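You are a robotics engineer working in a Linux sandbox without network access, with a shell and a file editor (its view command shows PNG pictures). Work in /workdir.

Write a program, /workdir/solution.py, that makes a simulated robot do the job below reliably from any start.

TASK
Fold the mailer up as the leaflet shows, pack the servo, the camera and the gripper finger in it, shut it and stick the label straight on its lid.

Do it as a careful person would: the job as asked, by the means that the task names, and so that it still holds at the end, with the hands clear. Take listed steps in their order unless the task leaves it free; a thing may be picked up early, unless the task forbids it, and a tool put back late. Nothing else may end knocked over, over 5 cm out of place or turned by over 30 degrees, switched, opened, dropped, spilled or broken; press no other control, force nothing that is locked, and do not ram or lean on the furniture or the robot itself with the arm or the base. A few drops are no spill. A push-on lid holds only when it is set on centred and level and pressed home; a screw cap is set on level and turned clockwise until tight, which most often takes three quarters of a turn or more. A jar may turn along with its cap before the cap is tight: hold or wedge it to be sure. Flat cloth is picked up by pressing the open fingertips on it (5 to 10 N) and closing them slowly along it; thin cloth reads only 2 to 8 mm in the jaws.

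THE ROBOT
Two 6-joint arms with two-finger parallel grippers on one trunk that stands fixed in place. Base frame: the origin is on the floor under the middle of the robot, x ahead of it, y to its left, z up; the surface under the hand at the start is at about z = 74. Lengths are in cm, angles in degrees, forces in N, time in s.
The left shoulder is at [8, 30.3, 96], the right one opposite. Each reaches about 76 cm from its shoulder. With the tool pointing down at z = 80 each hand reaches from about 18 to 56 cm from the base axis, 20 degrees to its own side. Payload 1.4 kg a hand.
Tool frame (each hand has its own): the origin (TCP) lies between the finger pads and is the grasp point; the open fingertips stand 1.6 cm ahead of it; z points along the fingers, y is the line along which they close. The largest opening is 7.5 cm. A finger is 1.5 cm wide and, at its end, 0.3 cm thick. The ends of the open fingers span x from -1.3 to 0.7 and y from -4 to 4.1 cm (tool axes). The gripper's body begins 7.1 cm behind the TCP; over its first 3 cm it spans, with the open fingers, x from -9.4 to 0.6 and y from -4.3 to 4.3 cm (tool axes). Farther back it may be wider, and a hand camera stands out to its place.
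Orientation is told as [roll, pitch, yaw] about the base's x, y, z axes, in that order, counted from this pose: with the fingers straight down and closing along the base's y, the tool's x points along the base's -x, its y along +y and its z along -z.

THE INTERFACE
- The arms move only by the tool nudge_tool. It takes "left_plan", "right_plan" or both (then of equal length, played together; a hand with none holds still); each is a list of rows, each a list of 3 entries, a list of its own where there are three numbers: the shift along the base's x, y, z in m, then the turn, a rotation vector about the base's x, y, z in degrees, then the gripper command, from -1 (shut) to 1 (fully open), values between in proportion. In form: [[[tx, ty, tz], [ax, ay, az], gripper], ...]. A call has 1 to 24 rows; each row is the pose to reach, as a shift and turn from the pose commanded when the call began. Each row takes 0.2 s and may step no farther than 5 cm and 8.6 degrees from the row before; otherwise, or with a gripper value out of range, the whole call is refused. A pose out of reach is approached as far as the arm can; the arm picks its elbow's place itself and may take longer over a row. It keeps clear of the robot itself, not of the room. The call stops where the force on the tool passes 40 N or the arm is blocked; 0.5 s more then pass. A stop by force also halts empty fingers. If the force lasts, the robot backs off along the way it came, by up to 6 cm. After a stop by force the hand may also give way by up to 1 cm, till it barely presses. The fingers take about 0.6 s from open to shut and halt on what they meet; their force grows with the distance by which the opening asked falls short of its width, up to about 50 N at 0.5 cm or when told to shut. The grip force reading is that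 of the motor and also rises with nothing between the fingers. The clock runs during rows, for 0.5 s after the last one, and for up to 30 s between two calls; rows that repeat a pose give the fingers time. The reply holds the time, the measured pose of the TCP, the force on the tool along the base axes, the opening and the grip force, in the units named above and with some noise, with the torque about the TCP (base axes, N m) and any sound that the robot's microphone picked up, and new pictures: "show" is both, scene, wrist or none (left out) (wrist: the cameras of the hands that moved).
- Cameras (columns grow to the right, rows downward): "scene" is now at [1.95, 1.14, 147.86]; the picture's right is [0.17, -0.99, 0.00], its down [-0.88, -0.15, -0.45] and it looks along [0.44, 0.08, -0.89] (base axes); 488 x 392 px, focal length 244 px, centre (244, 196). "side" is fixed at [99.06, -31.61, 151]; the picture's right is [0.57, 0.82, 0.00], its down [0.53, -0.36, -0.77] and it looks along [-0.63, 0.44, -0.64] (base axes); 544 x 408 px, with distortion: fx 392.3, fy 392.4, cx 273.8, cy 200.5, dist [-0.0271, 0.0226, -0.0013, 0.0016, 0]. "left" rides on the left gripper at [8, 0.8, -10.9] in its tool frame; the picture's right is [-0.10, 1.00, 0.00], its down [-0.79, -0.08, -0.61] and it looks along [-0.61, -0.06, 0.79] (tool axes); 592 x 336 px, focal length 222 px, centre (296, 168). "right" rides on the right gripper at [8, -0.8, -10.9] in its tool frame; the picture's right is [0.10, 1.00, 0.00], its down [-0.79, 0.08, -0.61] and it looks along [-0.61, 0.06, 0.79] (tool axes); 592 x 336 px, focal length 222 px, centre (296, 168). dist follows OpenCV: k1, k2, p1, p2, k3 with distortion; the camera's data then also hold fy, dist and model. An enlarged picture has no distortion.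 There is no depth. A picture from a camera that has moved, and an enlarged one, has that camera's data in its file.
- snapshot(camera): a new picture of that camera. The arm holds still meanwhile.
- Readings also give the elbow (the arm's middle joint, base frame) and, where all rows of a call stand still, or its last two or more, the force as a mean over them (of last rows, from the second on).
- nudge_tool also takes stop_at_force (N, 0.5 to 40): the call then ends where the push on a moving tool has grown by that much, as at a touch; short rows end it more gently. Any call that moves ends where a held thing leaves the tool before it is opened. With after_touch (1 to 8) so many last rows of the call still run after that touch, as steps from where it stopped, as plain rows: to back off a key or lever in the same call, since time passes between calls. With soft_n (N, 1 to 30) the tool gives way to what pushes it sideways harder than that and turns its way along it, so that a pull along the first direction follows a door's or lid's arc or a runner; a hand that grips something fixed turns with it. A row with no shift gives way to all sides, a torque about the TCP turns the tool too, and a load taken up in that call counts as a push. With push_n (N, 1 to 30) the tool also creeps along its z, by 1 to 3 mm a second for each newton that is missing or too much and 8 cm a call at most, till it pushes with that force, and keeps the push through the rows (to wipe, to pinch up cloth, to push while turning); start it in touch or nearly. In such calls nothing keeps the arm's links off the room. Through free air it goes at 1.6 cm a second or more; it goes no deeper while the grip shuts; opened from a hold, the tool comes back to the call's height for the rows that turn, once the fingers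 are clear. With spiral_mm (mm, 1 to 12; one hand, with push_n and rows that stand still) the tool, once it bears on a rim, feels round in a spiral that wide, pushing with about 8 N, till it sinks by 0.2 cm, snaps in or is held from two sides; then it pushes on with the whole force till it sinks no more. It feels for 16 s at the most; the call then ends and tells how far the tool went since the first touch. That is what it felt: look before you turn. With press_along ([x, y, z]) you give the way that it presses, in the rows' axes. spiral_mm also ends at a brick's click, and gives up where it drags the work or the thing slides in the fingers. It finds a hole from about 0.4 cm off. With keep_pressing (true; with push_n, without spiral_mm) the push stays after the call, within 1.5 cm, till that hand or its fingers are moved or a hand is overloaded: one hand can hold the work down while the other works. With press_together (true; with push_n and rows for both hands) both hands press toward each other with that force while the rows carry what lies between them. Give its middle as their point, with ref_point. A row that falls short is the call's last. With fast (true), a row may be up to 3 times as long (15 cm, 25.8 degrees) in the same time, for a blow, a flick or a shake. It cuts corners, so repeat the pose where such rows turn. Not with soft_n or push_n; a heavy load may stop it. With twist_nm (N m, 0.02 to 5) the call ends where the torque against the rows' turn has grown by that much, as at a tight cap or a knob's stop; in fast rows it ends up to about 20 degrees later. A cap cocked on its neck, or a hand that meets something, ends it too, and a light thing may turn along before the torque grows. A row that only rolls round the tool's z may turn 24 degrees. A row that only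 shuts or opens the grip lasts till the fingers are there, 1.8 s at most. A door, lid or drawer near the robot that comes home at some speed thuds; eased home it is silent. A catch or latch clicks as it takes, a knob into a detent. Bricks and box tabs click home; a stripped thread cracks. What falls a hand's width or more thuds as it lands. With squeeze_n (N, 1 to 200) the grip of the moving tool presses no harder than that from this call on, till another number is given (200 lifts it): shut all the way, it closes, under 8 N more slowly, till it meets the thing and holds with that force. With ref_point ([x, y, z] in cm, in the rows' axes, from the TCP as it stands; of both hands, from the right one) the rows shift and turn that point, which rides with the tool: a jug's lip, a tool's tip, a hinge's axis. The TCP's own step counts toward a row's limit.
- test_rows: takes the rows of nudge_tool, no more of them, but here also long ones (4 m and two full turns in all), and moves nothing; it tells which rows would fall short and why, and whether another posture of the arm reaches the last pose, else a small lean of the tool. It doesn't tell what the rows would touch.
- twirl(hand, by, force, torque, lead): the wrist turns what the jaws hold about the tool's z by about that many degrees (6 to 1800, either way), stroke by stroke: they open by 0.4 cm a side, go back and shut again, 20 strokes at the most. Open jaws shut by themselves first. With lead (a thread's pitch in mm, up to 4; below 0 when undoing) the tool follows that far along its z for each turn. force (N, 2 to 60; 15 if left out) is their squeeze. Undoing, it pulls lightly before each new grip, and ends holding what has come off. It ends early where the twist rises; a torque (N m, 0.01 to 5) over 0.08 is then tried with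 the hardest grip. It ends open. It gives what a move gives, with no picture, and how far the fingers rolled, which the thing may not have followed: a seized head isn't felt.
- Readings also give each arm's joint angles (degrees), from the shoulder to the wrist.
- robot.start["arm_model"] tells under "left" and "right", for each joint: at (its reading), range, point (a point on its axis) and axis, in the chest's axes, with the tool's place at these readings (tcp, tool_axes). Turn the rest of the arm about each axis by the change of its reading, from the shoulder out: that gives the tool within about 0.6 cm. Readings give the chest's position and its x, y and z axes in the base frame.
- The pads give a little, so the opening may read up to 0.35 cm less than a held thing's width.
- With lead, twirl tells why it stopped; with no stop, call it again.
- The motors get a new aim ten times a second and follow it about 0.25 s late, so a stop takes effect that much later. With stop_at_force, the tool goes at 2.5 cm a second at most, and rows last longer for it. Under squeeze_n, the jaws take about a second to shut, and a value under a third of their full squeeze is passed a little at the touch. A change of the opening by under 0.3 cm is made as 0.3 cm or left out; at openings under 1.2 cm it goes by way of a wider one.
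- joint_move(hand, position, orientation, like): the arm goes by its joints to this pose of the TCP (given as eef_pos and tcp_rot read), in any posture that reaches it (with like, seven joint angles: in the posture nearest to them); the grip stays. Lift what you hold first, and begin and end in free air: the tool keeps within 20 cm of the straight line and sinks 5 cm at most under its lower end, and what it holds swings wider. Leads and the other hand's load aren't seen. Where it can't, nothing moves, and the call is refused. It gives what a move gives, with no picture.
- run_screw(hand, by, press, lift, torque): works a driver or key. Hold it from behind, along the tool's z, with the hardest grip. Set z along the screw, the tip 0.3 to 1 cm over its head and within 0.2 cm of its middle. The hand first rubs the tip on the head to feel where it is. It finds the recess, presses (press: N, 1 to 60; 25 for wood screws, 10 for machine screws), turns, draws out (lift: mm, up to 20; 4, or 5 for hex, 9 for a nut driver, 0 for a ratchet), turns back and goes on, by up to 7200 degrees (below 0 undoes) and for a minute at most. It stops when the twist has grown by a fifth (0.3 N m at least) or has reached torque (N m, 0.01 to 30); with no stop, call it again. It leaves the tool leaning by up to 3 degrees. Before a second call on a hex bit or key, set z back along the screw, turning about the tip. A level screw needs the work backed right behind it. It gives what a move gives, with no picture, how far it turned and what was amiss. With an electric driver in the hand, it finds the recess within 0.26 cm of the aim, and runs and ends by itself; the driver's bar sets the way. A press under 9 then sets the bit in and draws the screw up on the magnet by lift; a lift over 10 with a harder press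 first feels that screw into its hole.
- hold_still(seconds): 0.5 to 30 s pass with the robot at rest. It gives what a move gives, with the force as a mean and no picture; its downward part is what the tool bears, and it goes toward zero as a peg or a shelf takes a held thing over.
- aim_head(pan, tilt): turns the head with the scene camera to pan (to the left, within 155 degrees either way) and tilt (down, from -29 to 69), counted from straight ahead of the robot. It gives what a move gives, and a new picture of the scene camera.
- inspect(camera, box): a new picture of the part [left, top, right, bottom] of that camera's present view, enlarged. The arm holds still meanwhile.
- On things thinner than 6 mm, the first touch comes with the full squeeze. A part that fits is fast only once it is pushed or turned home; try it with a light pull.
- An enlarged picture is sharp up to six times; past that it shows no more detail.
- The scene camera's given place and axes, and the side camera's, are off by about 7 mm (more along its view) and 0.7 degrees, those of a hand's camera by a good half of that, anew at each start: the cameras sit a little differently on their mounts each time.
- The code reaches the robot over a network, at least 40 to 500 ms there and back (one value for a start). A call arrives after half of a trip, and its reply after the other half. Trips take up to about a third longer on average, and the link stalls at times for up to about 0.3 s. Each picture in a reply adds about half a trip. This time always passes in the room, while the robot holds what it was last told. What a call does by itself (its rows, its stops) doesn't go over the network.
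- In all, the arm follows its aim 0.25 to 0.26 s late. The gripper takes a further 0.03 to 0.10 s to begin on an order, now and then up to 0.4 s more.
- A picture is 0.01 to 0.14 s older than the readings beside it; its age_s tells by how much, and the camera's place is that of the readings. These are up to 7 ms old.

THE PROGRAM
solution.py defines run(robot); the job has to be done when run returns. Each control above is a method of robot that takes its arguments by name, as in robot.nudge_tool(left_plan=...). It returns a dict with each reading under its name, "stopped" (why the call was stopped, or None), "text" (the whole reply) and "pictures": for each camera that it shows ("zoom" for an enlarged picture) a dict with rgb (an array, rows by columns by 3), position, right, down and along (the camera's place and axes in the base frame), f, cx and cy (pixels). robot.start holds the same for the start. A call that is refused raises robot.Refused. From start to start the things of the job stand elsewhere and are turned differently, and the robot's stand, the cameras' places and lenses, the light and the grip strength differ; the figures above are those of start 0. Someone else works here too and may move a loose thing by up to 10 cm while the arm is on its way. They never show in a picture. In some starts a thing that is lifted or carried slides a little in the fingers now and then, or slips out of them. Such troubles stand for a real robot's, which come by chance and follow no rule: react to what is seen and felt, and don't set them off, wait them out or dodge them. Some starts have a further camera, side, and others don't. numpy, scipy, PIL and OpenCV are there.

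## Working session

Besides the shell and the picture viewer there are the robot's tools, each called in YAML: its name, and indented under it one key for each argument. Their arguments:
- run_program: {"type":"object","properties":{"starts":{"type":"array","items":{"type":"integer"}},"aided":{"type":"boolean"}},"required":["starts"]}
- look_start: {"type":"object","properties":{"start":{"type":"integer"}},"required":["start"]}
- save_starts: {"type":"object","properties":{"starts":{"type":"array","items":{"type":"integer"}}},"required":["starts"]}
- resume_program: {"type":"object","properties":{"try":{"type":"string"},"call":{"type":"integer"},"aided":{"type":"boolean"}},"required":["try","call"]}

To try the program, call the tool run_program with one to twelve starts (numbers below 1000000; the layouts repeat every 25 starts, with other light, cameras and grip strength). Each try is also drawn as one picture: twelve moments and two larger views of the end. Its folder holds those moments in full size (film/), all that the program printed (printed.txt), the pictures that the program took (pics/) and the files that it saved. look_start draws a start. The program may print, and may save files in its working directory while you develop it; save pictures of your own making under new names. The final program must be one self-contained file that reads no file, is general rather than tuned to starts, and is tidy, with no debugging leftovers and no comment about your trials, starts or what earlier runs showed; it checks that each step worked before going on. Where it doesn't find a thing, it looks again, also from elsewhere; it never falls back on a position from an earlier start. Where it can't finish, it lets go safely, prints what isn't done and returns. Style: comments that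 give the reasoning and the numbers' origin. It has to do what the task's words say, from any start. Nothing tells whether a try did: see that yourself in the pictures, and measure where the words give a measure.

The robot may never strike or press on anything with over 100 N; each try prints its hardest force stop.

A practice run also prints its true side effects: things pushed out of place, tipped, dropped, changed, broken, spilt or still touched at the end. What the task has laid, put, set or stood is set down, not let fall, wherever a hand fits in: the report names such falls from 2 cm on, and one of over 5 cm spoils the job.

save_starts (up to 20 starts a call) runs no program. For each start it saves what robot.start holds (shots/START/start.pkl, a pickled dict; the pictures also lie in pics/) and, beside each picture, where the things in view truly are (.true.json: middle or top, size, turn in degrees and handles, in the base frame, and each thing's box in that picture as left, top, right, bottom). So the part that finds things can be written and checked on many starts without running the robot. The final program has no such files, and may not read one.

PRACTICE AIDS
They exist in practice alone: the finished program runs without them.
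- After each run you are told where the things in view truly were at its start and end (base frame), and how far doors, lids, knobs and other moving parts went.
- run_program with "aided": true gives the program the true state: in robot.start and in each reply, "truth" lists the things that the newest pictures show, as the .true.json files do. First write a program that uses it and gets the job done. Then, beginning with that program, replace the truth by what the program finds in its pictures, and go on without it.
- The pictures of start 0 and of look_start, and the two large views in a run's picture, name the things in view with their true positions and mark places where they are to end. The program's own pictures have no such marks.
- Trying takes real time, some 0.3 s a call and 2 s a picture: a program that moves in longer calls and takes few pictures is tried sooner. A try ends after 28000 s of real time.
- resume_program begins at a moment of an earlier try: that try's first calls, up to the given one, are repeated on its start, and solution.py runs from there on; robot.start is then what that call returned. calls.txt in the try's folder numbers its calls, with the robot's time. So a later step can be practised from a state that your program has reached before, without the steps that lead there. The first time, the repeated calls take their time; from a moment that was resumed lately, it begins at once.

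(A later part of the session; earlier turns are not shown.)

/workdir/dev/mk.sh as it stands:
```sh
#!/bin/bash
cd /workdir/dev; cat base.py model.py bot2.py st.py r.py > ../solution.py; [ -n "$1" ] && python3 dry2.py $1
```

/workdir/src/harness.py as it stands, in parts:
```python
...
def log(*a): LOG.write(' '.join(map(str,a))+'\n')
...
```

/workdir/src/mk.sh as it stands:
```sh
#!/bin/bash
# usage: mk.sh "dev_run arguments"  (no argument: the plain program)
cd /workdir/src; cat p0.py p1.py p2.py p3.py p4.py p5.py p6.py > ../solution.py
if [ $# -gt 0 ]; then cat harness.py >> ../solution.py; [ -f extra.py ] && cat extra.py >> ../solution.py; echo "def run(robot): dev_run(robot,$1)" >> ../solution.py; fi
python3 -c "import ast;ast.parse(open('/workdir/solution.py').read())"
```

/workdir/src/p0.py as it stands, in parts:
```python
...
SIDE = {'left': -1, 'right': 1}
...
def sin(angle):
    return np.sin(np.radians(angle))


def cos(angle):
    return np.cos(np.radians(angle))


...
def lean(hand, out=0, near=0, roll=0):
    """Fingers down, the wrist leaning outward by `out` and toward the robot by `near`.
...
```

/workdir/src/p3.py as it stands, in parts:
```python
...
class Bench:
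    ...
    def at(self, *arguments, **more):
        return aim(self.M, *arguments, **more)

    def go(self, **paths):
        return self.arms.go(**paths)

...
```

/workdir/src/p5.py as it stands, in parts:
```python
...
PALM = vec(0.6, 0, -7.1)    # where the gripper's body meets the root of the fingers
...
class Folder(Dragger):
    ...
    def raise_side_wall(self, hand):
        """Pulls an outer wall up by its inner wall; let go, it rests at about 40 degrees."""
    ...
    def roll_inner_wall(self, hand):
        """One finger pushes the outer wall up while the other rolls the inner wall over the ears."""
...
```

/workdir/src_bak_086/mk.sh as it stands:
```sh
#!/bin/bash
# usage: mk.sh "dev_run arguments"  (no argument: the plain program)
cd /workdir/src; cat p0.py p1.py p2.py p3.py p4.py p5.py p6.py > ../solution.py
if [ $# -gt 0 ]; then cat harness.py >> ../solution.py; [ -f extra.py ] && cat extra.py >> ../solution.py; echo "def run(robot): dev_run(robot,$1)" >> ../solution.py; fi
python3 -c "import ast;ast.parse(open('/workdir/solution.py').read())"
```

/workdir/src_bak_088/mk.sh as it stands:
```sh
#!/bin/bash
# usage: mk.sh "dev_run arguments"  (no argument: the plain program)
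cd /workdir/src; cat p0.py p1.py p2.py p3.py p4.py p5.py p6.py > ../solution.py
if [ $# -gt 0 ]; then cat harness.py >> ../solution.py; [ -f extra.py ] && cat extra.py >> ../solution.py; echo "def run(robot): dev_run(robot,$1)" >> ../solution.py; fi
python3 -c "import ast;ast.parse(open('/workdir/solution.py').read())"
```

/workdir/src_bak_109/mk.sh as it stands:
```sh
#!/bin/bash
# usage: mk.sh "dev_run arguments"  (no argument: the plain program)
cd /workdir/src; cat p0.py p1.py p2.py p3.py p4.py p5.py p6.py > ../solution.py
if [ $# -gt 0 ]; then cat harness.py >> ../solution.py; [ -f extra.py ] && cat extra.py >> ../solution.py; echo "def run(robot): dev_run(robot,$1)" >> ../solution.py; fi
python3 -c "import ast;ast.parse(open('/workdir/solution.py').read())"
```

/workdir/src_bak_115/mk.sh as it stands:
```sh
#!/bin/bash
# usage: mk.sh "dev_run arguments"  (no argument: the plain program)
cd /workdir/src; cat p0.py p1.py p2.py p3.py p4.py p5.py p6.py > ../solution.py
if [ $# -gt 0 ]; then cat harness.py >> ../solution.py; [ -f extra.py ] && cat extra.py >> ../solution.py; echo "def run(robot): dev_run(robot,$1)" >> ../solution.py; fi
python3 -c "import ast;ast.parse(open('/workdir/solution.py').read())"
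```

```bash
cd /workdir/runs; cat /tmp/seat.py | head -30; python3 /tmp/seat.py 115; sed -n '/--- seat_inner_wall right/,/=== 9,2/p' 115_start250/log.txt | cut -c1-200 | tail -32
```

```text
import re,sys,glob,numpy as np
for d in sorted(sum((glob.glob('/workdir/runs/'+a+'_*') for a in sys.argv[1:]),[])):
    L=open(d+'/log.txt').read().split('\n'); st={}; on=None; out=[]
    for l in L:
        for k,a in re.findall(r' ([RL][oti]|B|F|[RL][fb]e)=(-?\d+)',l): st[k]=int(a)
        m=re.findall(r'MAI\(([^)]*)\)',l)
        if m: st['M']=m[0]
        if l.startswith('--- seat'): on=l.split()[-1][0]; S=on.upper(); seq=[]; continue
        if on:
            m=re.search(on+r'\[([^]]*)\] e\[([^]]*)\] F\[([^]]*)\] g([0-9.]+)',l)
            if not m or l.startswith('==='): 
                print(d[-3:],on,len(seq),'M',st['M'],'B',st.get('B'),'|',' '.join(seq[:26])); on=None; continue
            e=m.group(2).split(',')
            seq.append(f"{st.get('F')},{st.get(S+'o')},{st.get(S+'t')}/{st.get(S+'i')}:{float(m.group(4)):.1f}"+('!' if 'click' in l else '')+(f"[{m.group(2)}|{m.group(3)}]" if 'click' in l and not any('!' in s for s in seq) else ''))
222 r 32 M 38.3,9.1,0.2,-89 B 91 | 83,89,47/122:1.7 83,89,70/110:0.9 83,89,70/110:0.9 83,89,70/110:0.9 83,89,70/110:0.9 83,89,70/110:0.9 83,89,70/110:0.9 83,89,70/110:0.9 83,89,70/110:0.9 83,89,70/110:0.9 83,89,70/110:0.9 83,89,70/110:0.9 83,89,70/110:0.9 83,89,70/110:0.9 83,89,70/110:0.9 83,89,70/110:0.9 83,89,70/110:0.9 83,89,70/110:0.9 83,89,70/110:0.9 83,89,70/110:0.9 83,89,70/110:0.9 83,89,70/110:0.9 83,89,70/110:0.9 83,89,70/110:0.9 83,89,70/110:0.9 83,89,70/110:0.9
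222 r 28 M 38.7,9.2,0.2,-88 B 91 | 83,90,73/98:1.7 83,90,73/104:1.3 83,90,69/111:0.9 83,90,69/111:0.9 83,90,69/111:0.9 83,90,69/111:0.9 83,90,69/111:0.9 83,90,69/111:0.9 83,90,69/111:0.9 83,90,69/111:0.9 83,90,69/111:0.9 83,90,69/111:0.9 83,90,69/111:0.9 83,90,69/111:0.9 83,90,69/111:0.9 83,90,69/111:0.9 83,90,69/111:0.9 83,90,69/111:0.9 83,90,69/111:0.9 83,90,79/102:0.9 83,90,79/102:0.9 83,90,79/102:0.9 83,90,83/97:0.9![0.2,-0.6,-0.1|3,-2,19] 83,90,83/97:0.9 83,90,83/97:0.9 83,90,88/92:0.9
222 l 7 M 39.0,9.2,0.1,-88 B 91 | 88,90,50/121:1.6 88,90,91/89:0.9![-0.1,-0.4,0.1|-1,-7,20] 88,90,91/89:0.9 88,90,91/89:0.9 88,90,91/89:0.9 88,90,91/89:1.2 88,90,91/89:2.5
228 r 16 M 38.8,2.0,0.1,-91 B 90 | 84,90,44/124:1.7 84,90,64/116:0.9 84,90,64/116:0.9 84,90,64/116:0.9 84,90,69/111:0.9 84,90,69/111:0.9 84,90,69/111:0.9 84,90,75/105:0.9 84,90,75/105:0.9 84,90,75/105:0.9 84,90,82/99:0.9![0.1,-0.4,0.2|2,-3,20] 84,90,82/99:0.9 84,90,82/99:0.9 84,90,82/99:0.9 84,90,89/92:1.3 84,90,89/92:2.5
228 l 7 M 38.8,2.0,0.1,-91 B 90 | 88,90,42/126:1.7 88,90,91/90:0.9![-0.1,-0.3,0.2|-1,-4,16] 88,90,91/90:0.9 88,90,91/90:0.9 88,90,91/90:0.9 88,90,91/90:1.2 88,90,91/90:2.5
233 r 10 M 38.3,-3.4,0.1,-92 B 91 | 85,90,74/99:1.6 85,90,70/104:1.4 85,90,70/110:1.0 85,90,70/110:1.0 85,90,90/90:1.0![0.3,0.1,0.1|1,-1,15] 85,90,90/90:0.9 85,90,90/90:1.0 85,90,90/90:0.9 85,90,90/90:1.4 85,90,90/90:2.5
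233 l 7 M 38.3,-3.4,0.1,-92 B 91 | 88,90,44/126:1.6 88,90,90/90:0.9![-0.1,-0.6,0.1|-2,-8,21] 88,90,90/90:0.9 88,90,90/90:0.9 88,90,90/90:0.9 88,90,90/90:1.2 88,90,90/90:2.5
237 r 32 M 38.6,-1.8,0.1,-93 B 90 | 84,90,53/117:1.7 84,90,70/110:0.9 84,90,70/110:0.9 84,90,70/110:0.9 84,90,70/110:0.9 84,90,70/110:0.9 84,90,70/110:0.9 84,90,70/110:0.9 84,90,70/110:0.9 84,90,70/110:0.9 84,90,70/110:0.9 84,90,70/110:0.9 84,90,70/110:0.9 84,90,70/110:0.9 84,90,70/110:0.9 84,90,70/110:0.9 84,90,70/110:0.9 84,90,70/110:0.9 84,90,70/110:0.9 84,90,70/110:0.9 84,90,70/110:0.9 84,90,70/110:0.9 84,90,70/110:0.9 84,90,70/110:0.9 84,90,70/110:0.9 84,90,70/110:0.9
237 r 32 M 38.6,-1.8,0.1,-93 B 90 | 84,90,73/98:1.7 84,90,70/105:1.3 84,90,70/111:0.9 84,90,70/111:0.9 84,90,70/111:0.9 84,90,70/111:0.9 84,90,70/111:0.9 84,90,70/111:0.9 84,90,70/111:0.9 84,90,70/111:0.9 84,90,70/111:0.9 84,90,70/111:0.9 84,90,70/111:0.9 84,90,70/111:0.9 84,90,70/111:0.9 84,90,70/111:0.9 84,90,70/111:0.9 84,90,70/111:0.9 84,90,70/111:0.9 84,90,70/111:0.9 84,90,70/111:0.9 84,90,70/111:0.9 84,90,70/111:0.9 84,90,70/111:0.9 84,90,70/111:0.9 84,90,70/111:0.9
237 r 13 M 38.6,-1.8,0.1,-93 B 90 | 84,88,73/100:1.7 84,88,73/100:1.4 84,88,69/109:1.0 84,88,69/109:0.9 84,88,73/109:0.9 84,88,73/109:0.9 84,88,73/109:0.9 84,88,81/99:0.9![0.3,-0.5,0|2,-5,18] 84,88,81/99:0.9 84,88,81/99:0.9 84,88,91/90:0.9 84,88,91/90:1.2 84,88,91/90:2.5
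237 l 32 M 39.2,-2.1,0.3,-95,t2 B 90 | 88,90,42/126:1.7 88,90,61/119:0.9 88,90,61/119:0.9 88,90,61/119:0.9 88,90,61/119:0.9 88,90,61/119:0.9 88,90,61/119:0.9 88,90,61/119:0.9 88,90,61/119:0.9 88,90,61/119:0.9 88,90,61/119:0.9 88,90,61/119:0.9 88,90,61/119:0.9 88,90,61/119:0.9 88,90,61/119:0.9 88,90,61/119:0.9 88,90,61/119:0.9 88,90,61/119:0.9 88,90,61/119:0.9 88,90,61/119:0.9 88,90,61/119:0.9 88,90,61/119:0.9 88,90,61/119:0.9 88,90,61/119:0.9 88,90,61/119:0.9 88,90,61/119:0.9
237 l 9 M 39.2,-1.9,0.1,-95 B 90 | 88,90,74/98:1.7 88,90,71/102:1.4 88,90,71/102:1.4 88,90,71/102:1.3 88,90,71/111:0.9 88,90,80/100:0.9![-0.3,-0.5,-0.3|0,-5,28] 88,90,91/90:0.9 88,90,91/90:1.3 88,90,91/90:2.5
239 r 16 M 38.8,0.3,0.2,-90 B 90 | 85,90,46/123:1.7 85,90,66/113:0.9 85,90,66/113:0.9 85,90,66/113:0.9 85,90,70/110:0.9 85,90,70/110:0.9 85,90,70/110:0.9 85,90,70/110:0.9 85,90,70/110:0.9 85,90,70/110:0.9 85,90,83/97:0.9![0,-0.2,0.1|1,-4,18] 85,90,83/97:0.9 85,90,83/97:0.9 85,90,90/90:0.9 85,90,90/90:1.2 85,90,90/90:2.5
239 l 7 M 39.1,0.4,0.1,-90 B 90 | 88,90,41/129:1.7 88,90,91/90:0.9![-0.1,-0.3,0.1|-1,-3,17] 88,90,91/90:0.9 88,90,91/90:0.9 88,90,91/90:0.9 88,90,91/90:1.3 88,90,91/90:2.5
241 r 7 M 39.4,-0.1,0.2,-92 B 90 | 83,90,45/123:1.7 83,90,85/95:0.9![0.1,-0.5,0|2,-7,22] 83,90,85/95:0.9 83,90,85/95:0.9 83,90,90/90:0.9 83,90,90/90:1.3 83,90,90/90:2.5
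241 l 7 M 39.3,-0.1,0.1,-92 B 90 | 88,90,40/128:1.7 88,90,91/90:0.9![0,-0.6,-0.2|-1,-4,16] 88,90,91/90:0.9 88,90,91/90:0.9 88,90,91/90:0.9 88,90,91/90:1.3 88,90,91/90:2.5
250 r 32 M 37.8,11.2,0.1,-89 B 91 | 83,90,50/120:1.6 83,90,61/120:0.8 83,90,61/120:0.8 83,90,61/120:0.9 83,90,61/117:0.9 83,90,61/117:0.9 83,90,64/117:0.9 83,90,64/117:0.9 83,90,64/117:0.9 83,90,64/114:0.9 83,90,68/114:0.9 83,90,68/114:0.9 83,90,68/114:0.9 83,90,68/111:0.9 83,90,68/111:0.9 83,90,68/111:0.9 83,90,68/111:0.9 83,90,68/111:0.9 83,90,68/111:0.9 83,90,68/111:0.9 83,90,68/111:0.9 83,90,70/111:0.9 83,90,70/111:0.9 83,90,70/111:0.9 83,90,70/111:0.9 83,90,76/104:0.9
250 l 10 M 38.3,11.0,0.1,-91 B 91 | 88,90,46/123:1.7 88,90,71/109:0.9 88,90,71/109:0.9 88,90,71/109:0.9 88,90,81/99:0.9![-0.1,-0.2,0.2|0,-3,21] 88,90,81/99:0.9 88,90,81/99:0.9 88,90,85/96:0.9 88,90,91/89:1.2 88,90,91/89:2.5
256 r 7 M 37.8,-3.4,0.2,-91 B 89 | 85,90,61/110:1.7 85,90,89/91:0.9![0.3,-0.3,0.1|1,-4,18] 85,90,89/91:0.9 85,90,89/91:0.9 85,90,89/91:0.9 85,90,89/91:1.3 85,90,89/91:2.5
256 l 7 M 37.6,-3.0,0.3,-91,t1 B 89 | 88,90,50/119:1.7 88,90,91/90:0.9![-0.2,-0.5,0.2|-1,-5,20] 88,90,91/90:0.9 88,90,91/90:0.9 88,90,91/90:0.9 88,90,91/90:1.4 88,90,91/90:2.5
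269 r 19 M 38.9,5.3,0.1,-88 B 90 | 83,90,48/123:1.6 83,90,60/119:0.9 83,90,60/119:0.9 83,90,60/119:0.9 83,90,60/119:0.9 83,90,60/119:0.9 83,90,63/116:0.9 83,90,63/116:0.9 83,90,66/116:0.9 83,90,66/116:0.9 83,90,73/107:0.9 83,90,73/107:0.9 83,90,73/107:0.9 83,90,82/99:0.9![-0.1,-0.5,0.1|1,-3,20] 83,90,82/99:0.9 83,90,82/99:0.9 83,90,87/93:0.9 83,90,90/90:1.3 83,90,90/90:2.5
269 l 7 M 39.1,5.0,0.1,-89 B 90 | 88,89,44/126:1.6 88,89,91/90:0.9![0,-0.3,0.1|-1,-5,18] 88,89,91/90:0.9 88,89,91/90:0.9 88,89,91/90:1.0 88,89,91/90:1.4 88,89,91/90:2.5
296 r 16 M 39.0,-1.2,0.1,-96 B 90 | 84,89,52/118:1.7 84,89,67/113:0.8 84,89,67/113:0.8 84,89,67/113:0.8 84,89,67/113:0.8 84,89,70/110:0.8 84,89,70/110:0.8 84,89,76/104:0.9 84,89,76/104:0.9 84,89,76/104:0.9 84,89,81/99:0.9![0.1,-0.4,0.1|1,-3,21] 84,89,81/99:0.9 84,89,81/99:0.9 84,89,86/95:0.9 84,89,90/90:1.3 84,89,90/90:2.5
296 l 32 M 39.5,-1.4,0.3,-97,t1 B 90 | 88,90,43/128:1.7 88,90,61/118:0.8 88,90,61/118:0.8 88,90,61/118:0.8 88,90,61/118:0.8 88,90,61/118:0.8 88,90,61/118:0.8 88,90,61/118:0.8 88,90,61/118:0.8 88,90,61/118:0.8 88,90,61/118:0.8 88,90,61/118:0.8 88,90,61/118:0.8 88,90,61/118:0.8 88,90,61/118:0.8 88,90,61/118:0.8 88,90,61/118:0.8 88,90,61/118:0.8 88,90,61/118:0.8 88,90,61/118:0.8 88,90,61/118:0.8 88,90,61/118:0.8 88,90,61/118:0.8 88,90,61/118:0.8 88,90,61/118:0.8 88,90,61/118:0.8
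296 l 13 M 39.6,-1.8,0.1,-97 B 90 | 88,90,72/100:1.7 88,90,72/104:1.3 88,90,69/107:1.2 88,90,69/107:1.2 88,90,69/109:1.0 88,90,69/109:0.9 88,90,69/109:1.0 88,90,91/90:0.9![-0.2,0.1,0.2|-2,-2,16] 88,90,91/90:0.9 88,90,91/90:0.9 88,90,91/90:0.9 88,90,91/90:1.2 88,90,91/90:2.5
311 r 7 M 38.7,-3.4,0.1,-90 B 90 | 85,88,64/107:1.7 85,88,70/107:1.2 85,88,70/111:0.9 85,88,82/99:0.9![0.5,-0.4,-0.1|0,-4,30] 85,88,91/90:1.0 85,88,91/90:1.3 85,88,91/90:2.4
311 l 7 M 38.9,-3.0,0.2,-90 B 90 | 88,90,41/129:1.7 88,90,91/90:0.9![-0.1,-0.4,-0.1|0,-3,17] 88,90,91/90:0.9 88,90,91/90:0.9 88,90,91/90:1.0 88,90,91/90:1.3 88,90,91/90:2.5
217   r[9.5,-3.6,7.6] e[0,-0.4,0.3] F[1,-2,24] g0.84  Rt=61 
218   r[9.4,-3.5,7.8] e[-0.1,-0.3,0.5] F[1,-3,14] g0.84  
219   r[9.9,-3.9,7.0] e[0.4,-0.7,-0.2] F[2,-3,29] g0.86  
220   r[9.5,-3.6,7.6] e[0,-0.4,0.3] F[0,-1,24] g0.86  Ri=117 
221   r[9.4,-3.4,7.7] e[-0.1,-0.2,0.4] F[0,-2,13] g0.86  
222   r[9.8,-3.8,6.9] e[0.3,-0.6,-0.3] F[2,-3,29] g0.86  Rt=64 
223   r[9.5,-3.5,7.5] e[0,-0.3,0.2] F[0,0,23] g0.86  
224   r[9.4,-3.4,7.7] e[-0.1,-0.2,0.4] F[1,-2,12] g0.86  
225   r[9.8,-3.8,6.9] e[0.3,-0.6,-0.3] F[2,-1,29] g0.86  Ri=114 
226   r[9.5,-3.6,7.5] e[0,-0.4,0.2] F[-1,0,23] g0.86  Rt=68 
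227   r[9.4,-3.4,7.7] e[-0.1,-0.2,0.4] F[0,-2,12] g0.86  
228   r[9.8,-3.8,6.9] e[0.3,-0.6,-0.3] F[1,-3,28] g0.86  
229   r[9.5,-3.6,7.5] e[0,-0.4,0.2] F[2,-2,23] g0.88  Ri=111 
230   r[9.4,-3.4,7.7] e[-0.1,-0.2,0.4] F[2,-2,12] g0.88  
231   r[9.8,-3.8,6.9] e[0.3,-0.6,-0.3] F[2,-2,29] g0.88  MAI(37.8,11.2,0.1,-89) 
232   r[9.5,-3.5,7.5] e[0,-0.3,0.2] F[-1,0,22] g0.88  
233   r[9.4,-3.3,7.7] e[-0.1,-0.1,0.4] F[2,-1,11] g0.88  
234   r[9.8,-3.7,6.9] e[0.3,-0.5,-0.3] F[1,-4,29] g0.88  
235   r[9.5,-3.5,7.5] e[0,-0.3,0.2] F[1,-1,23] g0.88  
236   r[9.4,-3.3,7.7] e[-0.1,-0.1,0.4] F[2,-4,12] g0.88  
237   r[9.8,-3.8,6.9] e[0.3,-0.6,-0.3] F[2,-3,28] g0.88  Rt=70 
238   r[9.5,-3.4,7.5] e[0,-0.2,0.2] F[0,0,22] g0.88  
239   r[9.4,-3.3,7.7] e[-0.1,-0.1,0.4] F[0,0,11] g0.88  
240   r[9.8,-3.7,6.9] e[0.3,-0.5,-0.3] F[2,-1,28] g0.88  
241   r[9.5,-3.4,7.4] e[0,-0.2,0.1] F[2,-3,23] g0.88  Ri=104 Rt=76 
242   r[9.4,-3.3,7.6] e[-0.1,-0.1,0.3] F[1,-2,11] g0.88  
243   r[9.8,-3.7,6.8] e[0.3,-0.5,-0.4] F[2,-1,27] g0.88  
244   r[9.6,-3.5,7.4] e[0.1,-0.3,0.1] F[2,-1,21] g0.90  Ri=100 Rt=81 heard: click, click
245   r[9.4,-3.3,7.6] e[-0.1,-0.1,0.3] F[1,-2,11] g0.90  
246   r[9.8,-3.8,6.8] e[0.3,-0.6,-0.4] F[3,-1,27] g0.90  
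247   r[8.8,-3.1,7.7] e[-0.7,0.1,0.2] F[-1,0,-1] g2.50  Ri=94 Rt=85 
=== 9,2 folding the right side call 247 t 512 00:22:42
```

```bash
cd /workdir/runs; sed -n '/=== 9,2/,/=== 10,2/p' 115_start237/log.txt | cut -c1-190 | awk 'NR<42 || NR>60' | head -90;
```

```text
=== 9,2 folding the right side call 334 t 732 00:32:54
335   r[9.6,-0.9,4.6] e[0.1,0.1,0.1] F[2,-2,0] g2.52  
336   r[9.9,-1.0,4.6] e[0.4,0,0.1] F[1,-3,2] g0.86  
337   l[-9.7,1.8,4.1] e[-0.6,0,0] F[-2,0,0] g0.22 r[9.9,-1.2,4.4] e[0.4,-0.2,-0.1] F[1,0,10] g0.86  
338   l[-9.4,1.6,4.0] e[-0.3,-0.2,-0.1] F[-1,-1,1] g2.52  
339   l[-20.2,-3.0,14.0] e[-0.2,0,0] F[0,-2,-1] g3.53  F=88 
=== 10,0 folding the left side call 339 t 741 00:33:21
=== 10,1 folding the left side call 339 t 741 00:33:21
340   r[9.9,-1.2,4.4] e[0.4,-0.2,-0.1] F[1,-1,11] g0.86  
341   l[-24.5,-1.5,9.9] e[-0.1,0,-0.2] F[1,0,1] g5.00  
342 LOOK [ 37.8  -1.7 -92.6] err [-1.1 -0.1 -0.6] n 170  {'Lo': -1}
343   l[-19.1,-1.6,2.6] e[-0.3,-0.1,-0.2] F[0,0,2] g5.00  
344   l[-18.7,-1.6,3.0] e[0.1,-0.1,-0.2] F[0,0,0] g0.22  MAI(38.9,-1.4,0.1,-92) Li=53 Lt=6 
345   l[-10.9,-1.3,10.5] e[0.2,0.2,-0.2] F[-3,0,-1] g0.22  Li=18 Lt=-2 Lo=82 
346   l[-9.7,-1.3,10.6] e[0.6,0.2,-0.1] F[-2,2,-2] g0.22  Li=15 Lo=90 
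347   l[-14.8,-1.3,9.3] e[0.3,0.2,-0.2] F[3,4,-2] g0.22  Li=28 Lo=56 
348   l[-14.9,-1.4,9.3] e[0.2,0.1,-0.3] F[1,1,-1] g3.02  Li=31 Lo=49 
349   l[-15.6,-1.5,14.4] e[-0.1,0,-0.1] F[1,-1,-1] g3.02  
--- roll_inner_wall left
350   l[-20.8,2.7,7.5] e[-0.1,-0.1,-0.1] F[1,0,1] g2.52  Lo=43 
351   l[-12.9,3.2,8.4] e[0.5,0.4,0.9] F[-2,0,-1] g6.19  Li=42 Lt=3 Lo=80 
352   l[-11.1,2.8,8.0] e[0.5,0,0.4] F[-2,0,1] g6.19  Li=47 Lo=90 
353   l[-8.4,2.7,7.8] e[0.8,-0.1,0.5] F[-1,0,2] g6.19  Li=62 Lt=7 
354   l[-8.0,3.1,7.2] e[0,0.3,0.6] F[-4,-1,4] g6.23  Li=70 
355   l[-7.8,3.3,6.2] e[-0.2,0.5,0.5] F[-4,1,1] g5.62  Li=86 Lt=12 
356   l[-8.3,3.2,4.9] e[-0.6,0.4,0.2] F[-5,0,3] g4.00  Li=117 
357   l[-8.2,3.0,3.9] e[-0.1,0.2,0.1] F[-4,0,4] g3.89  Li=130 Lt=9 
358   l[-8.7,3.0,3.4] e[-0.1,0.2,0.3] F[-5,-1,6] g2.70  Li=139 Lt=15 
359   l[-9.2,3.0,3.2] e[-0.1,0.2,0.4] F[-4,-2,7] g1.84  Li=130 Lt=36 
--- seat_inner_wall left
360   l[-9.4,-3.6,8.0] e[0.1,-0.4,0.7] F[-2,-9,21] g1.73  Lfe=90 Li=126 Lt=42 
361   l[-9.7,-3.7,7.7] e[-0.2,-0.5,0.4] F[-1,-3,24] g0.86  Li=119 Lt=61 
362   l[-9.7,-3.5,7.9] e[-0.2,-0.3,0.6] F[-3,-3,17] g0.86  MAI(39.0,-1.7,0.1,-94) 
363   l[-9.8,-4.0,7.1] e[-0.3,-0.8,-0.1] F[-2,-6,33] g0.86  
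366   l[-9.8,3.9,3.9] e[0,0,0] F[-1,0,2] g0.86  MAI(39.2,-1.7,0.4,-93,t2) stopped in row 10 (left hand): the force on the tool passed its limit at 42 N (the readings are from after the
367   l[-9.5,-3.3,8.0] e[0,-0.1,0.7] F[-3,-6,17] g0.86  MAI(39.2,-2.1,0.3,-95,t2) 
368   l[-9.6,-3.8,7.1] e[-0.1,-0.6,-0.1] F[-2,-5,32] g0.86  
369   l[-9.4,-3.5,7.7] e[0.1,-0.3,0.4] F[-2,-3,22] g0.86  
370   l[-9.4,-3.2,8.0] e[0.1,0,0.7] F[-2,-4,13] g0.86  
371   l[-9.6,-3.8,7.1] e[-0.1,-0.6,-0.1] F[-3,-4,31] g0.86  
372   l[-9.4,-3.5,7.7] e[0.1,-0.3,0.4] F[-4,-4,22] g0.86  
392   l[-9.5,-3.7,7.1] e[0,-0.5,-0.1] F[-2,-2,29] g0.86  
393   l[-8.8,-2.9,8.2] e[0.7,0.3,0.7] F[0,-2,4] g2.48  Li=92 Lt=70 Lbe=90 
PRINT Trouble with the left wall: the left wall's tabs did not click home.
394   l[-8.1,4.9,4.1] e[0.5,0.3,0.4] F[-1,0,0] g7.49 r[9.9,-1.6,4.4] e[0.4,-0.4,-0.1] F[1,0,10] g0.86  MAI(39.2,-1.8,0.2,-95) Li=83 Lt=43 Lo=82 
395   l[-15.6,4.6,14.7] e[0,0,0] F[1,1,-1] g7.49  Li=75 Lt=38 
396 LOOK [ 38.   -1.9 -94.7] err [-1.1 -0.1 -0.7] n 127  {'Lo': 49, 'Li': 19}
397   r[9.8,-1.4,4.4] e[0.3,-0.4,-0.1] F[1,0,9] g0.86  
398   l[-24.5,-1.5,9.9] e[-0.2,0,-0.1] F[2,-2,0] g5.00  
399 LOOK [ 38.   -1.9 -94.6] err [-1.1 -0.2 -0.6] n 131  {'Lo': 49}
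400   l[-15.6,-1.5,14.5] e[0,0,-0.1] F[-1,-1,0] g2.99  
--- roll_inner_wall left
401   l[-20.8,2.8,7.6] e[-0.1,0,-0.1] F[0,0,2] g2.59  Lo=52 
402   l[-12.6,3.0,8.3] e[0.8,0.2,0.8] F[0,1,-2] g6.19  MAI(39.0,-1.7,0.1,-93) 
403   l[-11.5,3.0,8.0] e[0.1,0.2,0.5] F[-4,-4,4] g6.52  Lo=55 
404   l[-8.9,2.8,7.4] e[0.3,0,0.1] F[-2,-1,2] g6.12  Lo=79 
405   l[-7.9,2.5,6.3] e[0.1,-0.3,-0.3] F[-2,-1,3] g6.12  Lo=90 
406   l[-7.8,2.5,5.2] e[-0.2,-0.3,-0.4] F[-2,0,0] g5.62  
407   l[-7.9,2.4,4.4] e[-0.2,-0.4,-0.3] F[-4,-1,2] g4.93  Li=84 Lt=42 
408   l[-8.2,2.4,3.5] e[-0.2,-0.4,-0.3] F[-3,-1,3] g3.96  Li=96 Lt=47 
409   l[-8.8,2.3,2.6] e[-0.2,-0.5,-0.6] F[-1,0,1] g2.70  Li=109 Lt=52 
410   l[-9.2,2.3,2.3] e[-0.1,-0.5,-0.5] F[-3,-1,4] g1.73  Li=112 Lt=59 
--- seat_inner_wall left
411   l[-9.6,-4.0,7.8] e[-0.1,-0.8,0.5] F[-2,-9,21] g1.73  Li=98 Lt=74 
412   l[-9.6,-3.9,7.6] e[-0.1,-0.7,0.3] F[-3,-9,22] g1.44  Li=102 Lt=71 
413   l[-9.6,-4.1,7.1] e[-0.1,-0.9,-0.1] F[-2,-7,31] g1.44  
414   l[-9.6,-3.5,7.6] e[-0.1,-0.3,0.3] F[-2,-6,21] g1.30  
415   l[-9.7,-3.2,7.9] e[-0.2,0,0.6] F[-3,-7,12] g0.90  MAI(39.2,-1.9,0.1,-95) Li=111 
416   l[-9.8,-3.7,6.9] e[-0.3,-0.5,-0.3] F[0,-5,28] g0.94  Li=100 Lt=80 heard: click, click
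417   l[-9.6,-3.2,7.5] e[-0.1,0,0.2] F[-1,-1,14] g0.94  Li=90 Lt=91 
418   l[-9.6,-3.5,7.0] e[-0.1,-0.3,-0.2] F[0,-2,25] g1.30  
419   l[-9.2,-2.8,7.9] e[0.3,0.4,0.4] F[-1,-2,2] g2.52  
=== 10,2 folding the left side call 419 t 914 00:42:20
```

```bash
cd /workdir/runs; sed -n '/=== 9,0/,/=== 9,2/p' 115_start237/log.txt | cut -c1-190 | awk 'NR<56' | tail -42; sed -n '/=== 9,1/,/=== 9,2/p' 115_start237/log.txt | cut -c1-190 | tail -22
```

```text
193   l[-9.6,6.7,5.8] e[-0.1,-0.1,0.1] F[-1,0,4] g0.22 r[9.9,7.4,3.5] e[0.2,-0.4,-0.4] F[1,-1,0] g3.02  
194   r[19.0,-2.9,14.2] e[0,0.1,0.2] F[-1,1,0] g3.53  
195   l[-9.7,1.9,4.0] e[-0.3,-0.3,-0.1] F[0,-2,8] g0.22  B=90 
196   l[-9.7,1.7,3.7] e[-0.2,-0.5,-0.4] F[0,-1,12] g0.22  
197 LOOK [ 37.6  -2.3 -91.8] err [-1.1 -0.1 -0.8] n 214  {'B': 90}
=== 9,1 folding the right side call 197 t 428 00:16:55
198   l[-9.8,1.6,3.8] e[-0.2,-0.5,-0.4] F[-1,-2,11] g0.22  
199   r[24.3,-1.6,10] e[-0.1,-0.1,-0.1] F[-1,1,1] g5.00  
200 LOOK [ 37.6  -2.4 -91.7] err [-1.1 -0.2 -0.7] n 217  {'Ro': -1}
201   r[19.0,-1.6,2.6] e[0.1,-0.1,-0.2] F[1,0,0] g5.00  
202   r[18.8,-1.5,3.2] e[-0.1,0,0] F[0,0,0] g0.22  Ri=51 Rt=7 Ro=4 
203   r[10.6,-1.6,10.3] e[-0.4,-0.1,-0.4] F[3,-1,-2] g0.22  Ri=18 Rt=-1 Ro=82 
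204   r[9.7,-1.5,10.5] e[-0.6,0,-0.2] F[3,0,-3] g0.22  Ro=87 
205   r[14.6,-1.5,9.4] e[-0.5,0,-0.2] F[-4,3,-3] g0.22  Ri=27 Ro=56 
206   r[14.8,-1.4,9.6] e[-0.3,0.1,0.1] F[-2,1,0] g3.02  Ro=50 
207   r[15.3,-1.6,14.7] e[-0.2,-0.1,0.2] F[-1,0,-1] g3.02  Ri=30 
--- roll_inner_wall right
208   r[20.7,2.6,7.6] e[0,-0.2,-0.1] F[0,1,0] g2.52  Ro=42 
209   r[12.7,3.2,8.6] e[-0.7,0.4,1.1] F[1,0,-1] g6.19  Ri=39 Rt=3 Ro=81 
210   r[11.0,2.9,8.1] e[-0.6,0.1,0.6] F[2,-1,2] g6.19  Ro=90 
211   r[8.4,2.9,8.0] e[-0.8,0.1,0.7] F[0,-1,2] g6.19  Ri=57 Rt=9 
212   r[7.9,3.1,7.2] e[0,0.3,0.6] F[4,-1,3] g6.23  Ri=68 
213   r[7.8,3.2,6.1] e[0.2,0.4,0.5] F[3,0,2] g5.65  Ri=86 Rt=12 
214   r[8.1,3.1,5.0] e[0.4,0.3,0.3] F[2,-2,3] g4.14  Ri=114 
215   r[8.0,2.9,3.9] e[-0.1,0.1,0.1] F[2,0,1] g3.85  MAI(38.6,-1.8,0.1,-93) Ri=129 Rt=9 
219   r[8.4,2.9,3.4] e[-0.2,0.1,0.3] F[3,-2,6] g2.74  Rw=-3 Rfe=90 Ri=133 Rt=20 
220   r[8.8,3.0,3.1] e[-0.3,0.2,0.3] F[2,0,5] g1.87  Ri=128 Rt=38 
--- seat_inner_wall right
224   r[9.3,-3.6,7.7] e[-0.2,-0.4,0.4] F[1,-9,21] g1.73  Ri=117 Rt=53 
225   r[9.5,-3.6,7.4] e[0,-0.4,0.1] F[2,-4,18] g0.94  Ri=110 Rt=70 
226   r[9.5,-3.3,7.7] e[0,-0.1,0.4] F[2,-6,10] g0.90  
227   r[9.7,-3.8,6.9] e[0.2,-0.6,-0.3] F[0,-4,24] g0.90  
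228   r[9.5,-3.3,7.4] e[0,-0.1,0.1] F[1,-3,17] g0.90  
229   r[9.4,-3.1,7.7] e[-0.1,0.1,0.4] F[1,-3,8] g0.90  
230   r[9.7,-3.6,6.9] e[0.2,-0.4,-0.3] F[1,-3,25] g0.94  
231   r[9.4,-3.1,7.5] e[-0.1,0.1,0.2] F[1,-1,14] g0.94  
232   r[9.4,-2.8,7.7] e[-0.1,0.4,0.4] F[1,-2,6] g0.90  
233   r[9.6,-3.4,7.0] e[0.1,-0.2,-0.2] F[2,-2,24] g0.94  
234   r[9.4,-2.9,7.5] e[-0.1,0.3,0.2] F[0,1,13] g0.94  
235   r[9.4,-2.6,7.7] e[-0.1,0.6,0.4] F[2,-1,6] g0.90  
236   r[9.6,-3.1,7.2] e[0.1,0.1,0] F[-1,0,22] g0.94  
237   r[9.4,-2.8,7.5] e[-0.1,0.4,0.2] F[1,1,12] g0.90  
315   r[9.1,2.7,7.3] e[-0.1,-0.1,0] F[2,-2,1] g6.12  Ro=78 
316   r[8.1,2.5,6.3] e[0.1,-0.3,-0.3] F[3,-1,1] g6.12  Rfe=89 Ro=88 
317   r[7.9,2.4,5.2] e[0.3,-0.4,-0.5] F[2,0,-1] g5.62  
318   r[8.0,2.4,4.4] e[0.3,-0.4,-0.4] F[2,-1,2] g4.93  Ri=84 
319   r[8.2,2.4,3.5] e[0.2,-0.4,-0.3] F[2,0,2] g3.96  Ri=97 Rt=45 
320   r[8.8,2.3,2.7] e[0.2,-0.5,-0.4] F[1,0,1] g2.70  Ri=108 Rt=51 
321   r[9.2,2.3,2.4] e[0.1,-0.5,-0.4] F[2,-1,2] g1.84  Ri=115 Rt=55 
--- seat_inner_wall right
322   r[9.6,-4.0,7.5] e[0.1,-0.8,0.2] F[2,-7,19] g1.66  Ri=100 Rt=73 
323   r[9.7,-3.9,7.4] e[0.2,-0.7,0.1] F[3,-9,21] g1.40  
324   r[9.7,-3.6,7.7] e[0.2,-0.4,0.4] F[5,-8,15] g1.04  Ri=109 Rt=69 
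325   r[9.9,-4.0,7.0] e[0.4,-0.8,-0.2] F[2,-6,29] g0.90  
326   r[9.8,-3.8,7.4] e[0.3,-0.6,0.1] F[2,-4,18] g0.90  Rt=73 
327   r[9.7,-3.5,7.7] e[0.2,-0.3,0.4] F[2,-5,10] g0.90  
328   r[9.9,-4.0,6.9] e[0.4,-0.8,-0.3] F[1,-5,27] g0.90  
329   r[9.8,-3.7,7.3] e[0.3,-0.5,0] F[2,-5,18] g0.90  Ri=99 Rt=81 heard: click, click
330   r[9.7,-3.5,7.6] e[0.2,-0.3,0.3] F[1,-5,8] g0.90  
331   r[9.9,-3.9,6.9] e[0.4,-0.7,-0.3] F[1,-4,24] g0.90  
332   r[9.8,-3.6,7.3] e[0.3,-0.4,0] F[2,-5,15] g0.90  Ri=90 Rt=91 
333   r[9.9,-4.0,6.7] e[0.4,-0.8,-0.5] F[0,-1,26] g1.22 a[-2,-2,0]  
334   r[9.3,-3.2,7.7] e[-0.2,0,0.2] F[1,-2,1] g2.52  
=== 9,2 folding the right side call 334 t 732 00:32:54
```

```bash
cd /workdir/src; cat > extra.py <<'E'
def fine(job,tag):
    T=PROXY.truth; g=lambda n:T.get('mailer '+n,{}).get('now',0)
    s=HAND
    log('    ',tag,' '.join(f"{k}={g(n):.1f}" for k,n in (('F','front wall'),('B','back wall'),('o',s+' outer wall'),('t',s+' wall top'),('i',s+' inner wall'),('fe',s+' front ear'),('be',s+' back ear'))),
        'tabu=%.3f tabz=%.3f'%(9.83+6.81*cos(g(s+' outer wall'))+.67*cos(g(s+' outer wall')+g(s+' wall top'))+6.94*cos(g(s+' outer wall')+g(s+' wall top')+g(s+' inner wall')),
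        .14+6.81*sin(g(s+' outer wall'))+.67*sin(g(s+' outer wall')+g(s+' wall top'))+6.94*sin(g(s+' outer wall')+g(s+' wall top')+g(s+' inner wall'))))
HAND='right'
def seat_test(self):
    hand=HAND; s=SIDE[hand]
    self.go(**self.hold, ramp=4); self.raise_side_wall(hand); self.roll_inner_wall(hand)
    def palm(z, gap, push, near=54, side=-1):
        return self.at([s * 9.5, -3.2, z], lean(hand, 0, near), gap, [s*side, 0, -push], PALM)
    def move(tag,waypoints, squeeze, **how):
        with suppress(Stopped):
            self.go(**{hand: [palm(*w) for w in waypoints]}, ramp=3, options=dict(squeeze_n=squeeze), **how)
        fine(self,tag)
    self.arms.heard = ''
    self.go(**{hand: palm(7.3, 1.7, 10, 52)}, step=0.5, hold=1)
    for side in (-1,-1,-1,2,2,4,4,-4,-4,-1):
        move(f'rock{side}',[(7.3, 0, 21, near, side) for near in (54, 49, 59, 54)], 13, swing=3)
        if 'click' in self.arms.heard: break
        move('unload',[(7.3, 0, 8, 54, side)], 16, hold=2)
        move('press',[(7.2, 0, 29, 54, side)], 5, hold=3)
        if 'click' in self.arms.heard: break
E
./mk.sh "resume=[('115_start237',(9,1),'seat_test')],tries=1"
```

```text
(no output)
```

```bash
cd /workdir/runs; grep -n -B14 -A22 "FAILED" 115_start250/log.txt | cut -c1-260; grep -n -B22 -A30 "FAILED" 115_start296/log.txt | cut -c1-200
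```

```text
332-329   l[4.7,-1.6,1.8] e[-0.3,-0.4,-0.4] F[-3,-2,0] g3.36  CAM(42.1,-2.8,2.1,-179,t2) 
333-330   l[4.7,-1.3,0.9] e[-0.3,-0.1,0.2] F[-1,-1,2] g3.36  CAM(42.4,-2.8,1.3,-179,t2) 
334-331   l[4.8,-1.0,1.0] e[-0.2,0.2,0.3] F[-2,-1,1] g4.45  MAI(42.6,1.3,0.1,-88) SER(41.8,6.5,1.2,3) CAM(42.4,-3.2,1.2,-177) 
335-332   l[4.8,-0.9,3.7] e[-0.2,0.3,0] F[1,0,0] g4.45  
336-333   l[-15.1,-5.0,12.7] e[-0.1,0.2,0] F[2,1,1] g4.45  
337-=== 13,0 packing the gripper finger call 333 t 654 00:29:07
338-334   l[-35.9,-17.6,26.0] e[-0.1,0,0] F[0,-1,-2] g00 r[40.2,-18.1,25.8] e[0,0,-0.2] F[1,0,-1] g00  
339-335 LOOK [ 42.7   1.6 -87.6] err [0.1 0.3 0.4] n 146 moved 
340-336 SPOT gripper finger 3.65 [  41.1   46.9 -156. ] err [-0.3  0.2 -0. ]
341-337   l[-46.2,2.3,7.4] e[0,-0.3,-0.1] F[0,1,1] g5.84  
342-338 SPOT gripper finger 3.09 [  41.6   47.3 -156. ] err [ 0.2  0.6 -0. ]
343-339   l[-46.4,2.6,3.2] e[0,-0.3,-0.1] F[-1,0,1] g5.84  
344-340 SPOT gripper finger 3.50 [  42.    47.6 -156. ] err [ 0.6  0.9 -0. ]
345-343   l[-46.6,3.1,0.8] e[0,0,0] F[0,0,0] g5.84  stopped in row 3 (left hand): the force on the tool passed its limit at 40 N (the readings are from after the 
346:FAILED Stopped('a move ended early: stopped in row 3 (left hand): the force on the tool passed its limit at 40 N (the readings are from after the stop); the commanded pose is now the measured one')
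347-344   l[-46.5,3.1,0.8] e[0,0,0] F[1,-1,3] g7.01  
348-345   r[38.8,-19.3,25.7] e[-0.1,0,-0.1] F[0,-1,0] g1.20  
349-346   l[-45.4,0,4.5] e[-0.1,0,0.1] F[0,2,-2] g7.03  
350-347   l[-45.3,-0.1,10.6] e[0,-0.1,0.1] F[0,0,-1] g7.03  
351-348   l[-36.9,-16.0,25.9] e[0.2,0.1,-0.1] F[0,0,0] g00 r[38.8,-19.4,26.0] e[0,0,0] F[0,0,0] g00  
352-=== 13,0 packing the gripper finger call 348 t 675 00:29:43
353-349   l[-37.0,-16.0,26.0] e[0.2,0.1,0] F[0,0,0] g00 r[38.8,-19.4,26.0] e[0,0,0] F[-1,0,0] g00  
354-350 LOOK [ 42.7   1.6 -87.6] err [0.1 0.3 0.4] n 146  
355-351 SPOT gripper finger 3.63 [  41.1   46.8 -156. ] err [-0.3  0.1 -0. ]
356-352   l[-46.2,2.3,7.5] e[-0.1,-0.2,0] F[0,0,2] g5.82  
357-353 SPOT gripper finger 3.10 [  41.5   47.3 -154. ] err [0.1 0.6 2. ]
358-354   l[-46.4,2.5,3.1] e[0,-0.2,-0.1] F[0,-1,1] g5.82  
359-355 SPOT gripper finger 3.51 [  42.    47.6 -156. ] err [ 0.6  0.9 -0. ]
360-356   l[-46.6,3.0,0.8] e[0,0,0.3] F[4,-5,7] g5.80  
361-357   l[-47.0,3.2,0.7] e[-0.3,0.2,0.3] F[1,-2,4] g2.54  GRI(41.4,47.0,0.9,-154) 
362-358   l[-46.7,2.8,3.8] e[0,-0.1,-0.1] F[0,0,-2] g2.54  GRI(41.1,46.7,4.0,-155,t1) 
363-359   l[-17.1,0.8,4.2] e[-0.1,-0.2,0] F[-1,-1,0] g2.54  GRI(39.8,18.2,4.6,-177) 
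364-360 LOOK [ 42.7   1.6 -87.3] err [0.1 0.3 0.7] n 141  
365-361   l[0.1,1.2,11.5] e[0,-0.2,-0.2] F[-2,-2,0] g2.54  GRI(40.6,1.0,11.9,-177,t1) 
366-362 LOOK [ 42.7   1.6 -87.1] err [0.1 0.3 0.9] n 117  
367-363   l[0,2.3,3.5] e[-0.2,-0.3,-0.2] F[0,1,1] g2.54  GRI(41.7,1.1,3.8,-176,t1) 
368-364   l[-0.2,2.7,1.8] e[-0.4,-0.3,-0.4] F[-1,-2,1] g2.54  GRI(42.1,1.3,2.1,-176,t1) 
511-501 LOOK [ 42.2   0.8 -82.8] err [-0.2  0.5  0.2] n 172  
512-   LID 90 90 True
513-=== 18,0 sticking the label on call 502 t 913 00:40:13
514-504 LABEL 0.98 [ 40.  -47.7 -77.3] 81.50 ([40.0, -48.2, 81.5], -77.0)
515-506   r[48.4,-13.0,12.4] e[0.1,0.1,-0.1] F[1,0,1] g3.98  
516-507 LABEL 0.95 [ 39.8 -47.7 -77.1] 82.31 ([40.0, -48.2, 81.5], -77.0)
517-508   r[48.0,-12.1,8.0] e[-0.1,0.1,-0.1] F[1,1,0] g3.98  
518-509   r[48.0,-12.2,7.8] e[-0.1,-0.1,-0.3] F[-2,0,0] g3.98  
519-510   r[48.1,-10.5,8.2] e[0.1,0,0.1] F[0,-1,0] g3.98  
520-511   r[47.9,-9.6,10] e[0.1,-0.4,0] F[1,0,-1] g3.98  LAB(40.2,-48.1,8.3,-77) 
521-512   r[47.9,-10.6,9.2] e[-0.1,0.3,0.3] F[0,1,0] g00  LAB(41.0,-48.0,7.6,-77,t1) 
522-513   r[47.6,-8.1,14.3] e[-0.1,-0.1,-0.1] F[-1,-1,-2] g00  
523-514   r[47.6,-8.0,18.2] e[-0.1,0,-0.1] F[0,0,-1] g00  
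524-=== 18,1 sticking the label on call 514 t 936 00:40:48
525-515   r[18.0,-3.0,18.1] e[0,0,0.1] F[0,1,0] g00  
526-516 LOOK [ 42.2   0.8 -82.8] err [-0.2  0.5  0.2] n 175  
527-517   l[-11.1,4.9,13.8] e[-0.1,-0.1,-0.1] F[0,-3,0] g00 r[2.6,-1.8,12.8] e[0.1,0,-0.1] F[2,-1,1] g00  
528-518 LOOK [ 42.2   0.8 -82.8] err [-0.2  0.5  0.2] n 105  
529-519   r[2.5,-1.8,11.4] e[0,0,-0.1] F[1,-1,2] g00  
530-520 LABEL 0.02 [ 43.4  -0.7 -84. ] 84.34 ([41.0, -48.0, 81.6], -77.0)
531-520 LABEL 0.01 [ 43.2  -1.2 -82.5] 84.34 ([41.0, -48.0, 81.6], -77.0)
532-520 LABEL 0.03 [ 42.7  -2.2 -78.1] 84.34 ([41.0, -48.0, 81.6], -77.0)
533:FAILED Failed('the label is not in the hand')
534-521   l[-11.2,5.0,13.9] e[0,0,0] F[0,-1,0] g1.20  
535-522   r[2.5,-1.9,11.2] e[0,0,-0.2] F[1,0,0] g1.20  
536-523   l[-13.7,5.3,18.0] e[-0.1,0,-0.1] F[1,0,-1] g1.20  
537-524   l[-13.7,5.4,24.2] e[-0.1,0.1,0.1] F[-1,-2,-1] g1.20  
538-525   r[3.5,-6.3,13.4] e[0.1,0,0.1] F[1,1,-2] g1.20  
539-526   r[3.4,-6.2,19.5] e[0,0.1,0.2] F[1,0,-2] g1.20  
540-527   l[-39.1,-12.4,26.1] e[0,0,0.1] F[0,0,1] g00 r[36.4,-21.9,25.8] e[0.1,0,-0.2] F[-1,0,0] g00  
541-=== 18,0 sticking the label on call 527 t 954 00:41:17
542-529 LABEL 0.21 [ 41.  -47.9 -62.6] 81.50 ([41.0, -48.0, 81.6], -77.0)
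543-530   r[36.4,-21.9,25.9] e[0.1,0,-0.1] F[0,0,0] g00  
544-533 LABEL 0.98 [ 41.1 -47.5 -77. ] 81.50 ([41.0, -48.0, 81.6], -77.0)
545-535   r[48.4,-12.0,12.5] e[0.1,-0.1,-0.1] F[0,0,0] g4.00  
546-536 LABEL 0.97 [ 40.8 -47.5 -76.9] 82.28 ([41.0, -48.0, 81.6], -77.0)
547-537   r[48.0,-11.1,8.1] e[-0.1,0,0] F[1,0,1] g4.00  
548-538   r[48.1,-10.9,7.9] e[0,-0.1,-0.2] F[-2,-1,1] g4.00  
549-539   r[47.9,-9.3,8.1] e[0,0,0.1] F[-1,-1,0] g4.00  
550-540   r[47.8,-8.1,9.9] e[0,-0.1,-0.1] F[1,0,-1] g4.00  LAB(41.2,-47.9,8.6,-77,t28) 
551-541   r[48.1,-9.6,9.0] e[0.1,0.1,0.1] F[1,1,1] g03  LAB(40.9,-48.1,8.8,-77,t7) 
552-542   r[47.6,-7.0,14.2] e[0,-0.1,-0.1] F[0,-1,-1] g03  LAB(42.0,-47.9,11.9,-78,t60) 
553-543   r[47.6,-6.8,18.2] e[0,0.1,0] F[0,0,-1] g03  LAB(42.2,-47.9,16.0,-78,t60) 
554-=== 18,1 sticking the label on call 543 t 976 00:42:03
555-544   r[18.0,-3.1,18.3] e[0,-0.1,0.3] F[0,1,0] g03  LAB(43.0,-17.7,17.0,-84,t49) 
556-545 LOOK [ 42.2   0.8 -82.8] err [-0.2  0.5  0.2] n 176  
557-546   l[-10.9,4.8,13.9] e[0.1,-0.2,0] F[-1,-3,0] g00 r[2.6,-1.9,12.8] e[0.1,-0.1,-0.1] F[1,-2,2] g03  LAB(42.9,-1.8,11.5,-84,t28) 
558-547 LOOK [ 42.2   0.8 -82.8] err [-0.2  0.5  0.2] n 106  
559-548   r[2.5,-1.8,11.4] e[0,0,-0.1] F[1,-1,1] g03  LAB(42.9,-1.7,10.1,-84,t27) 
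560-549 LABEL 0.77 [ 42.7  -1.2 -83.7] 84.34 ([42.9, -1.7, 84.0], -84.0)
561-549 LABEL 0.76 [ 42.5  -1.2 -83.7] 84.68 ([42.9, -1.7, 84.0], -84.0)
562-549 LABEL 0.67 [ 41.8  -1.3 -84. ] 85.02 ([42.9, -1.7, 84.0], -84.0)
563-550   r[3.0,-1.8,11.7] e[0,-0.1,0.2] F[0,2,-2] g03  LAB(42.8,-2.0,10.3,-82,t27) 
```

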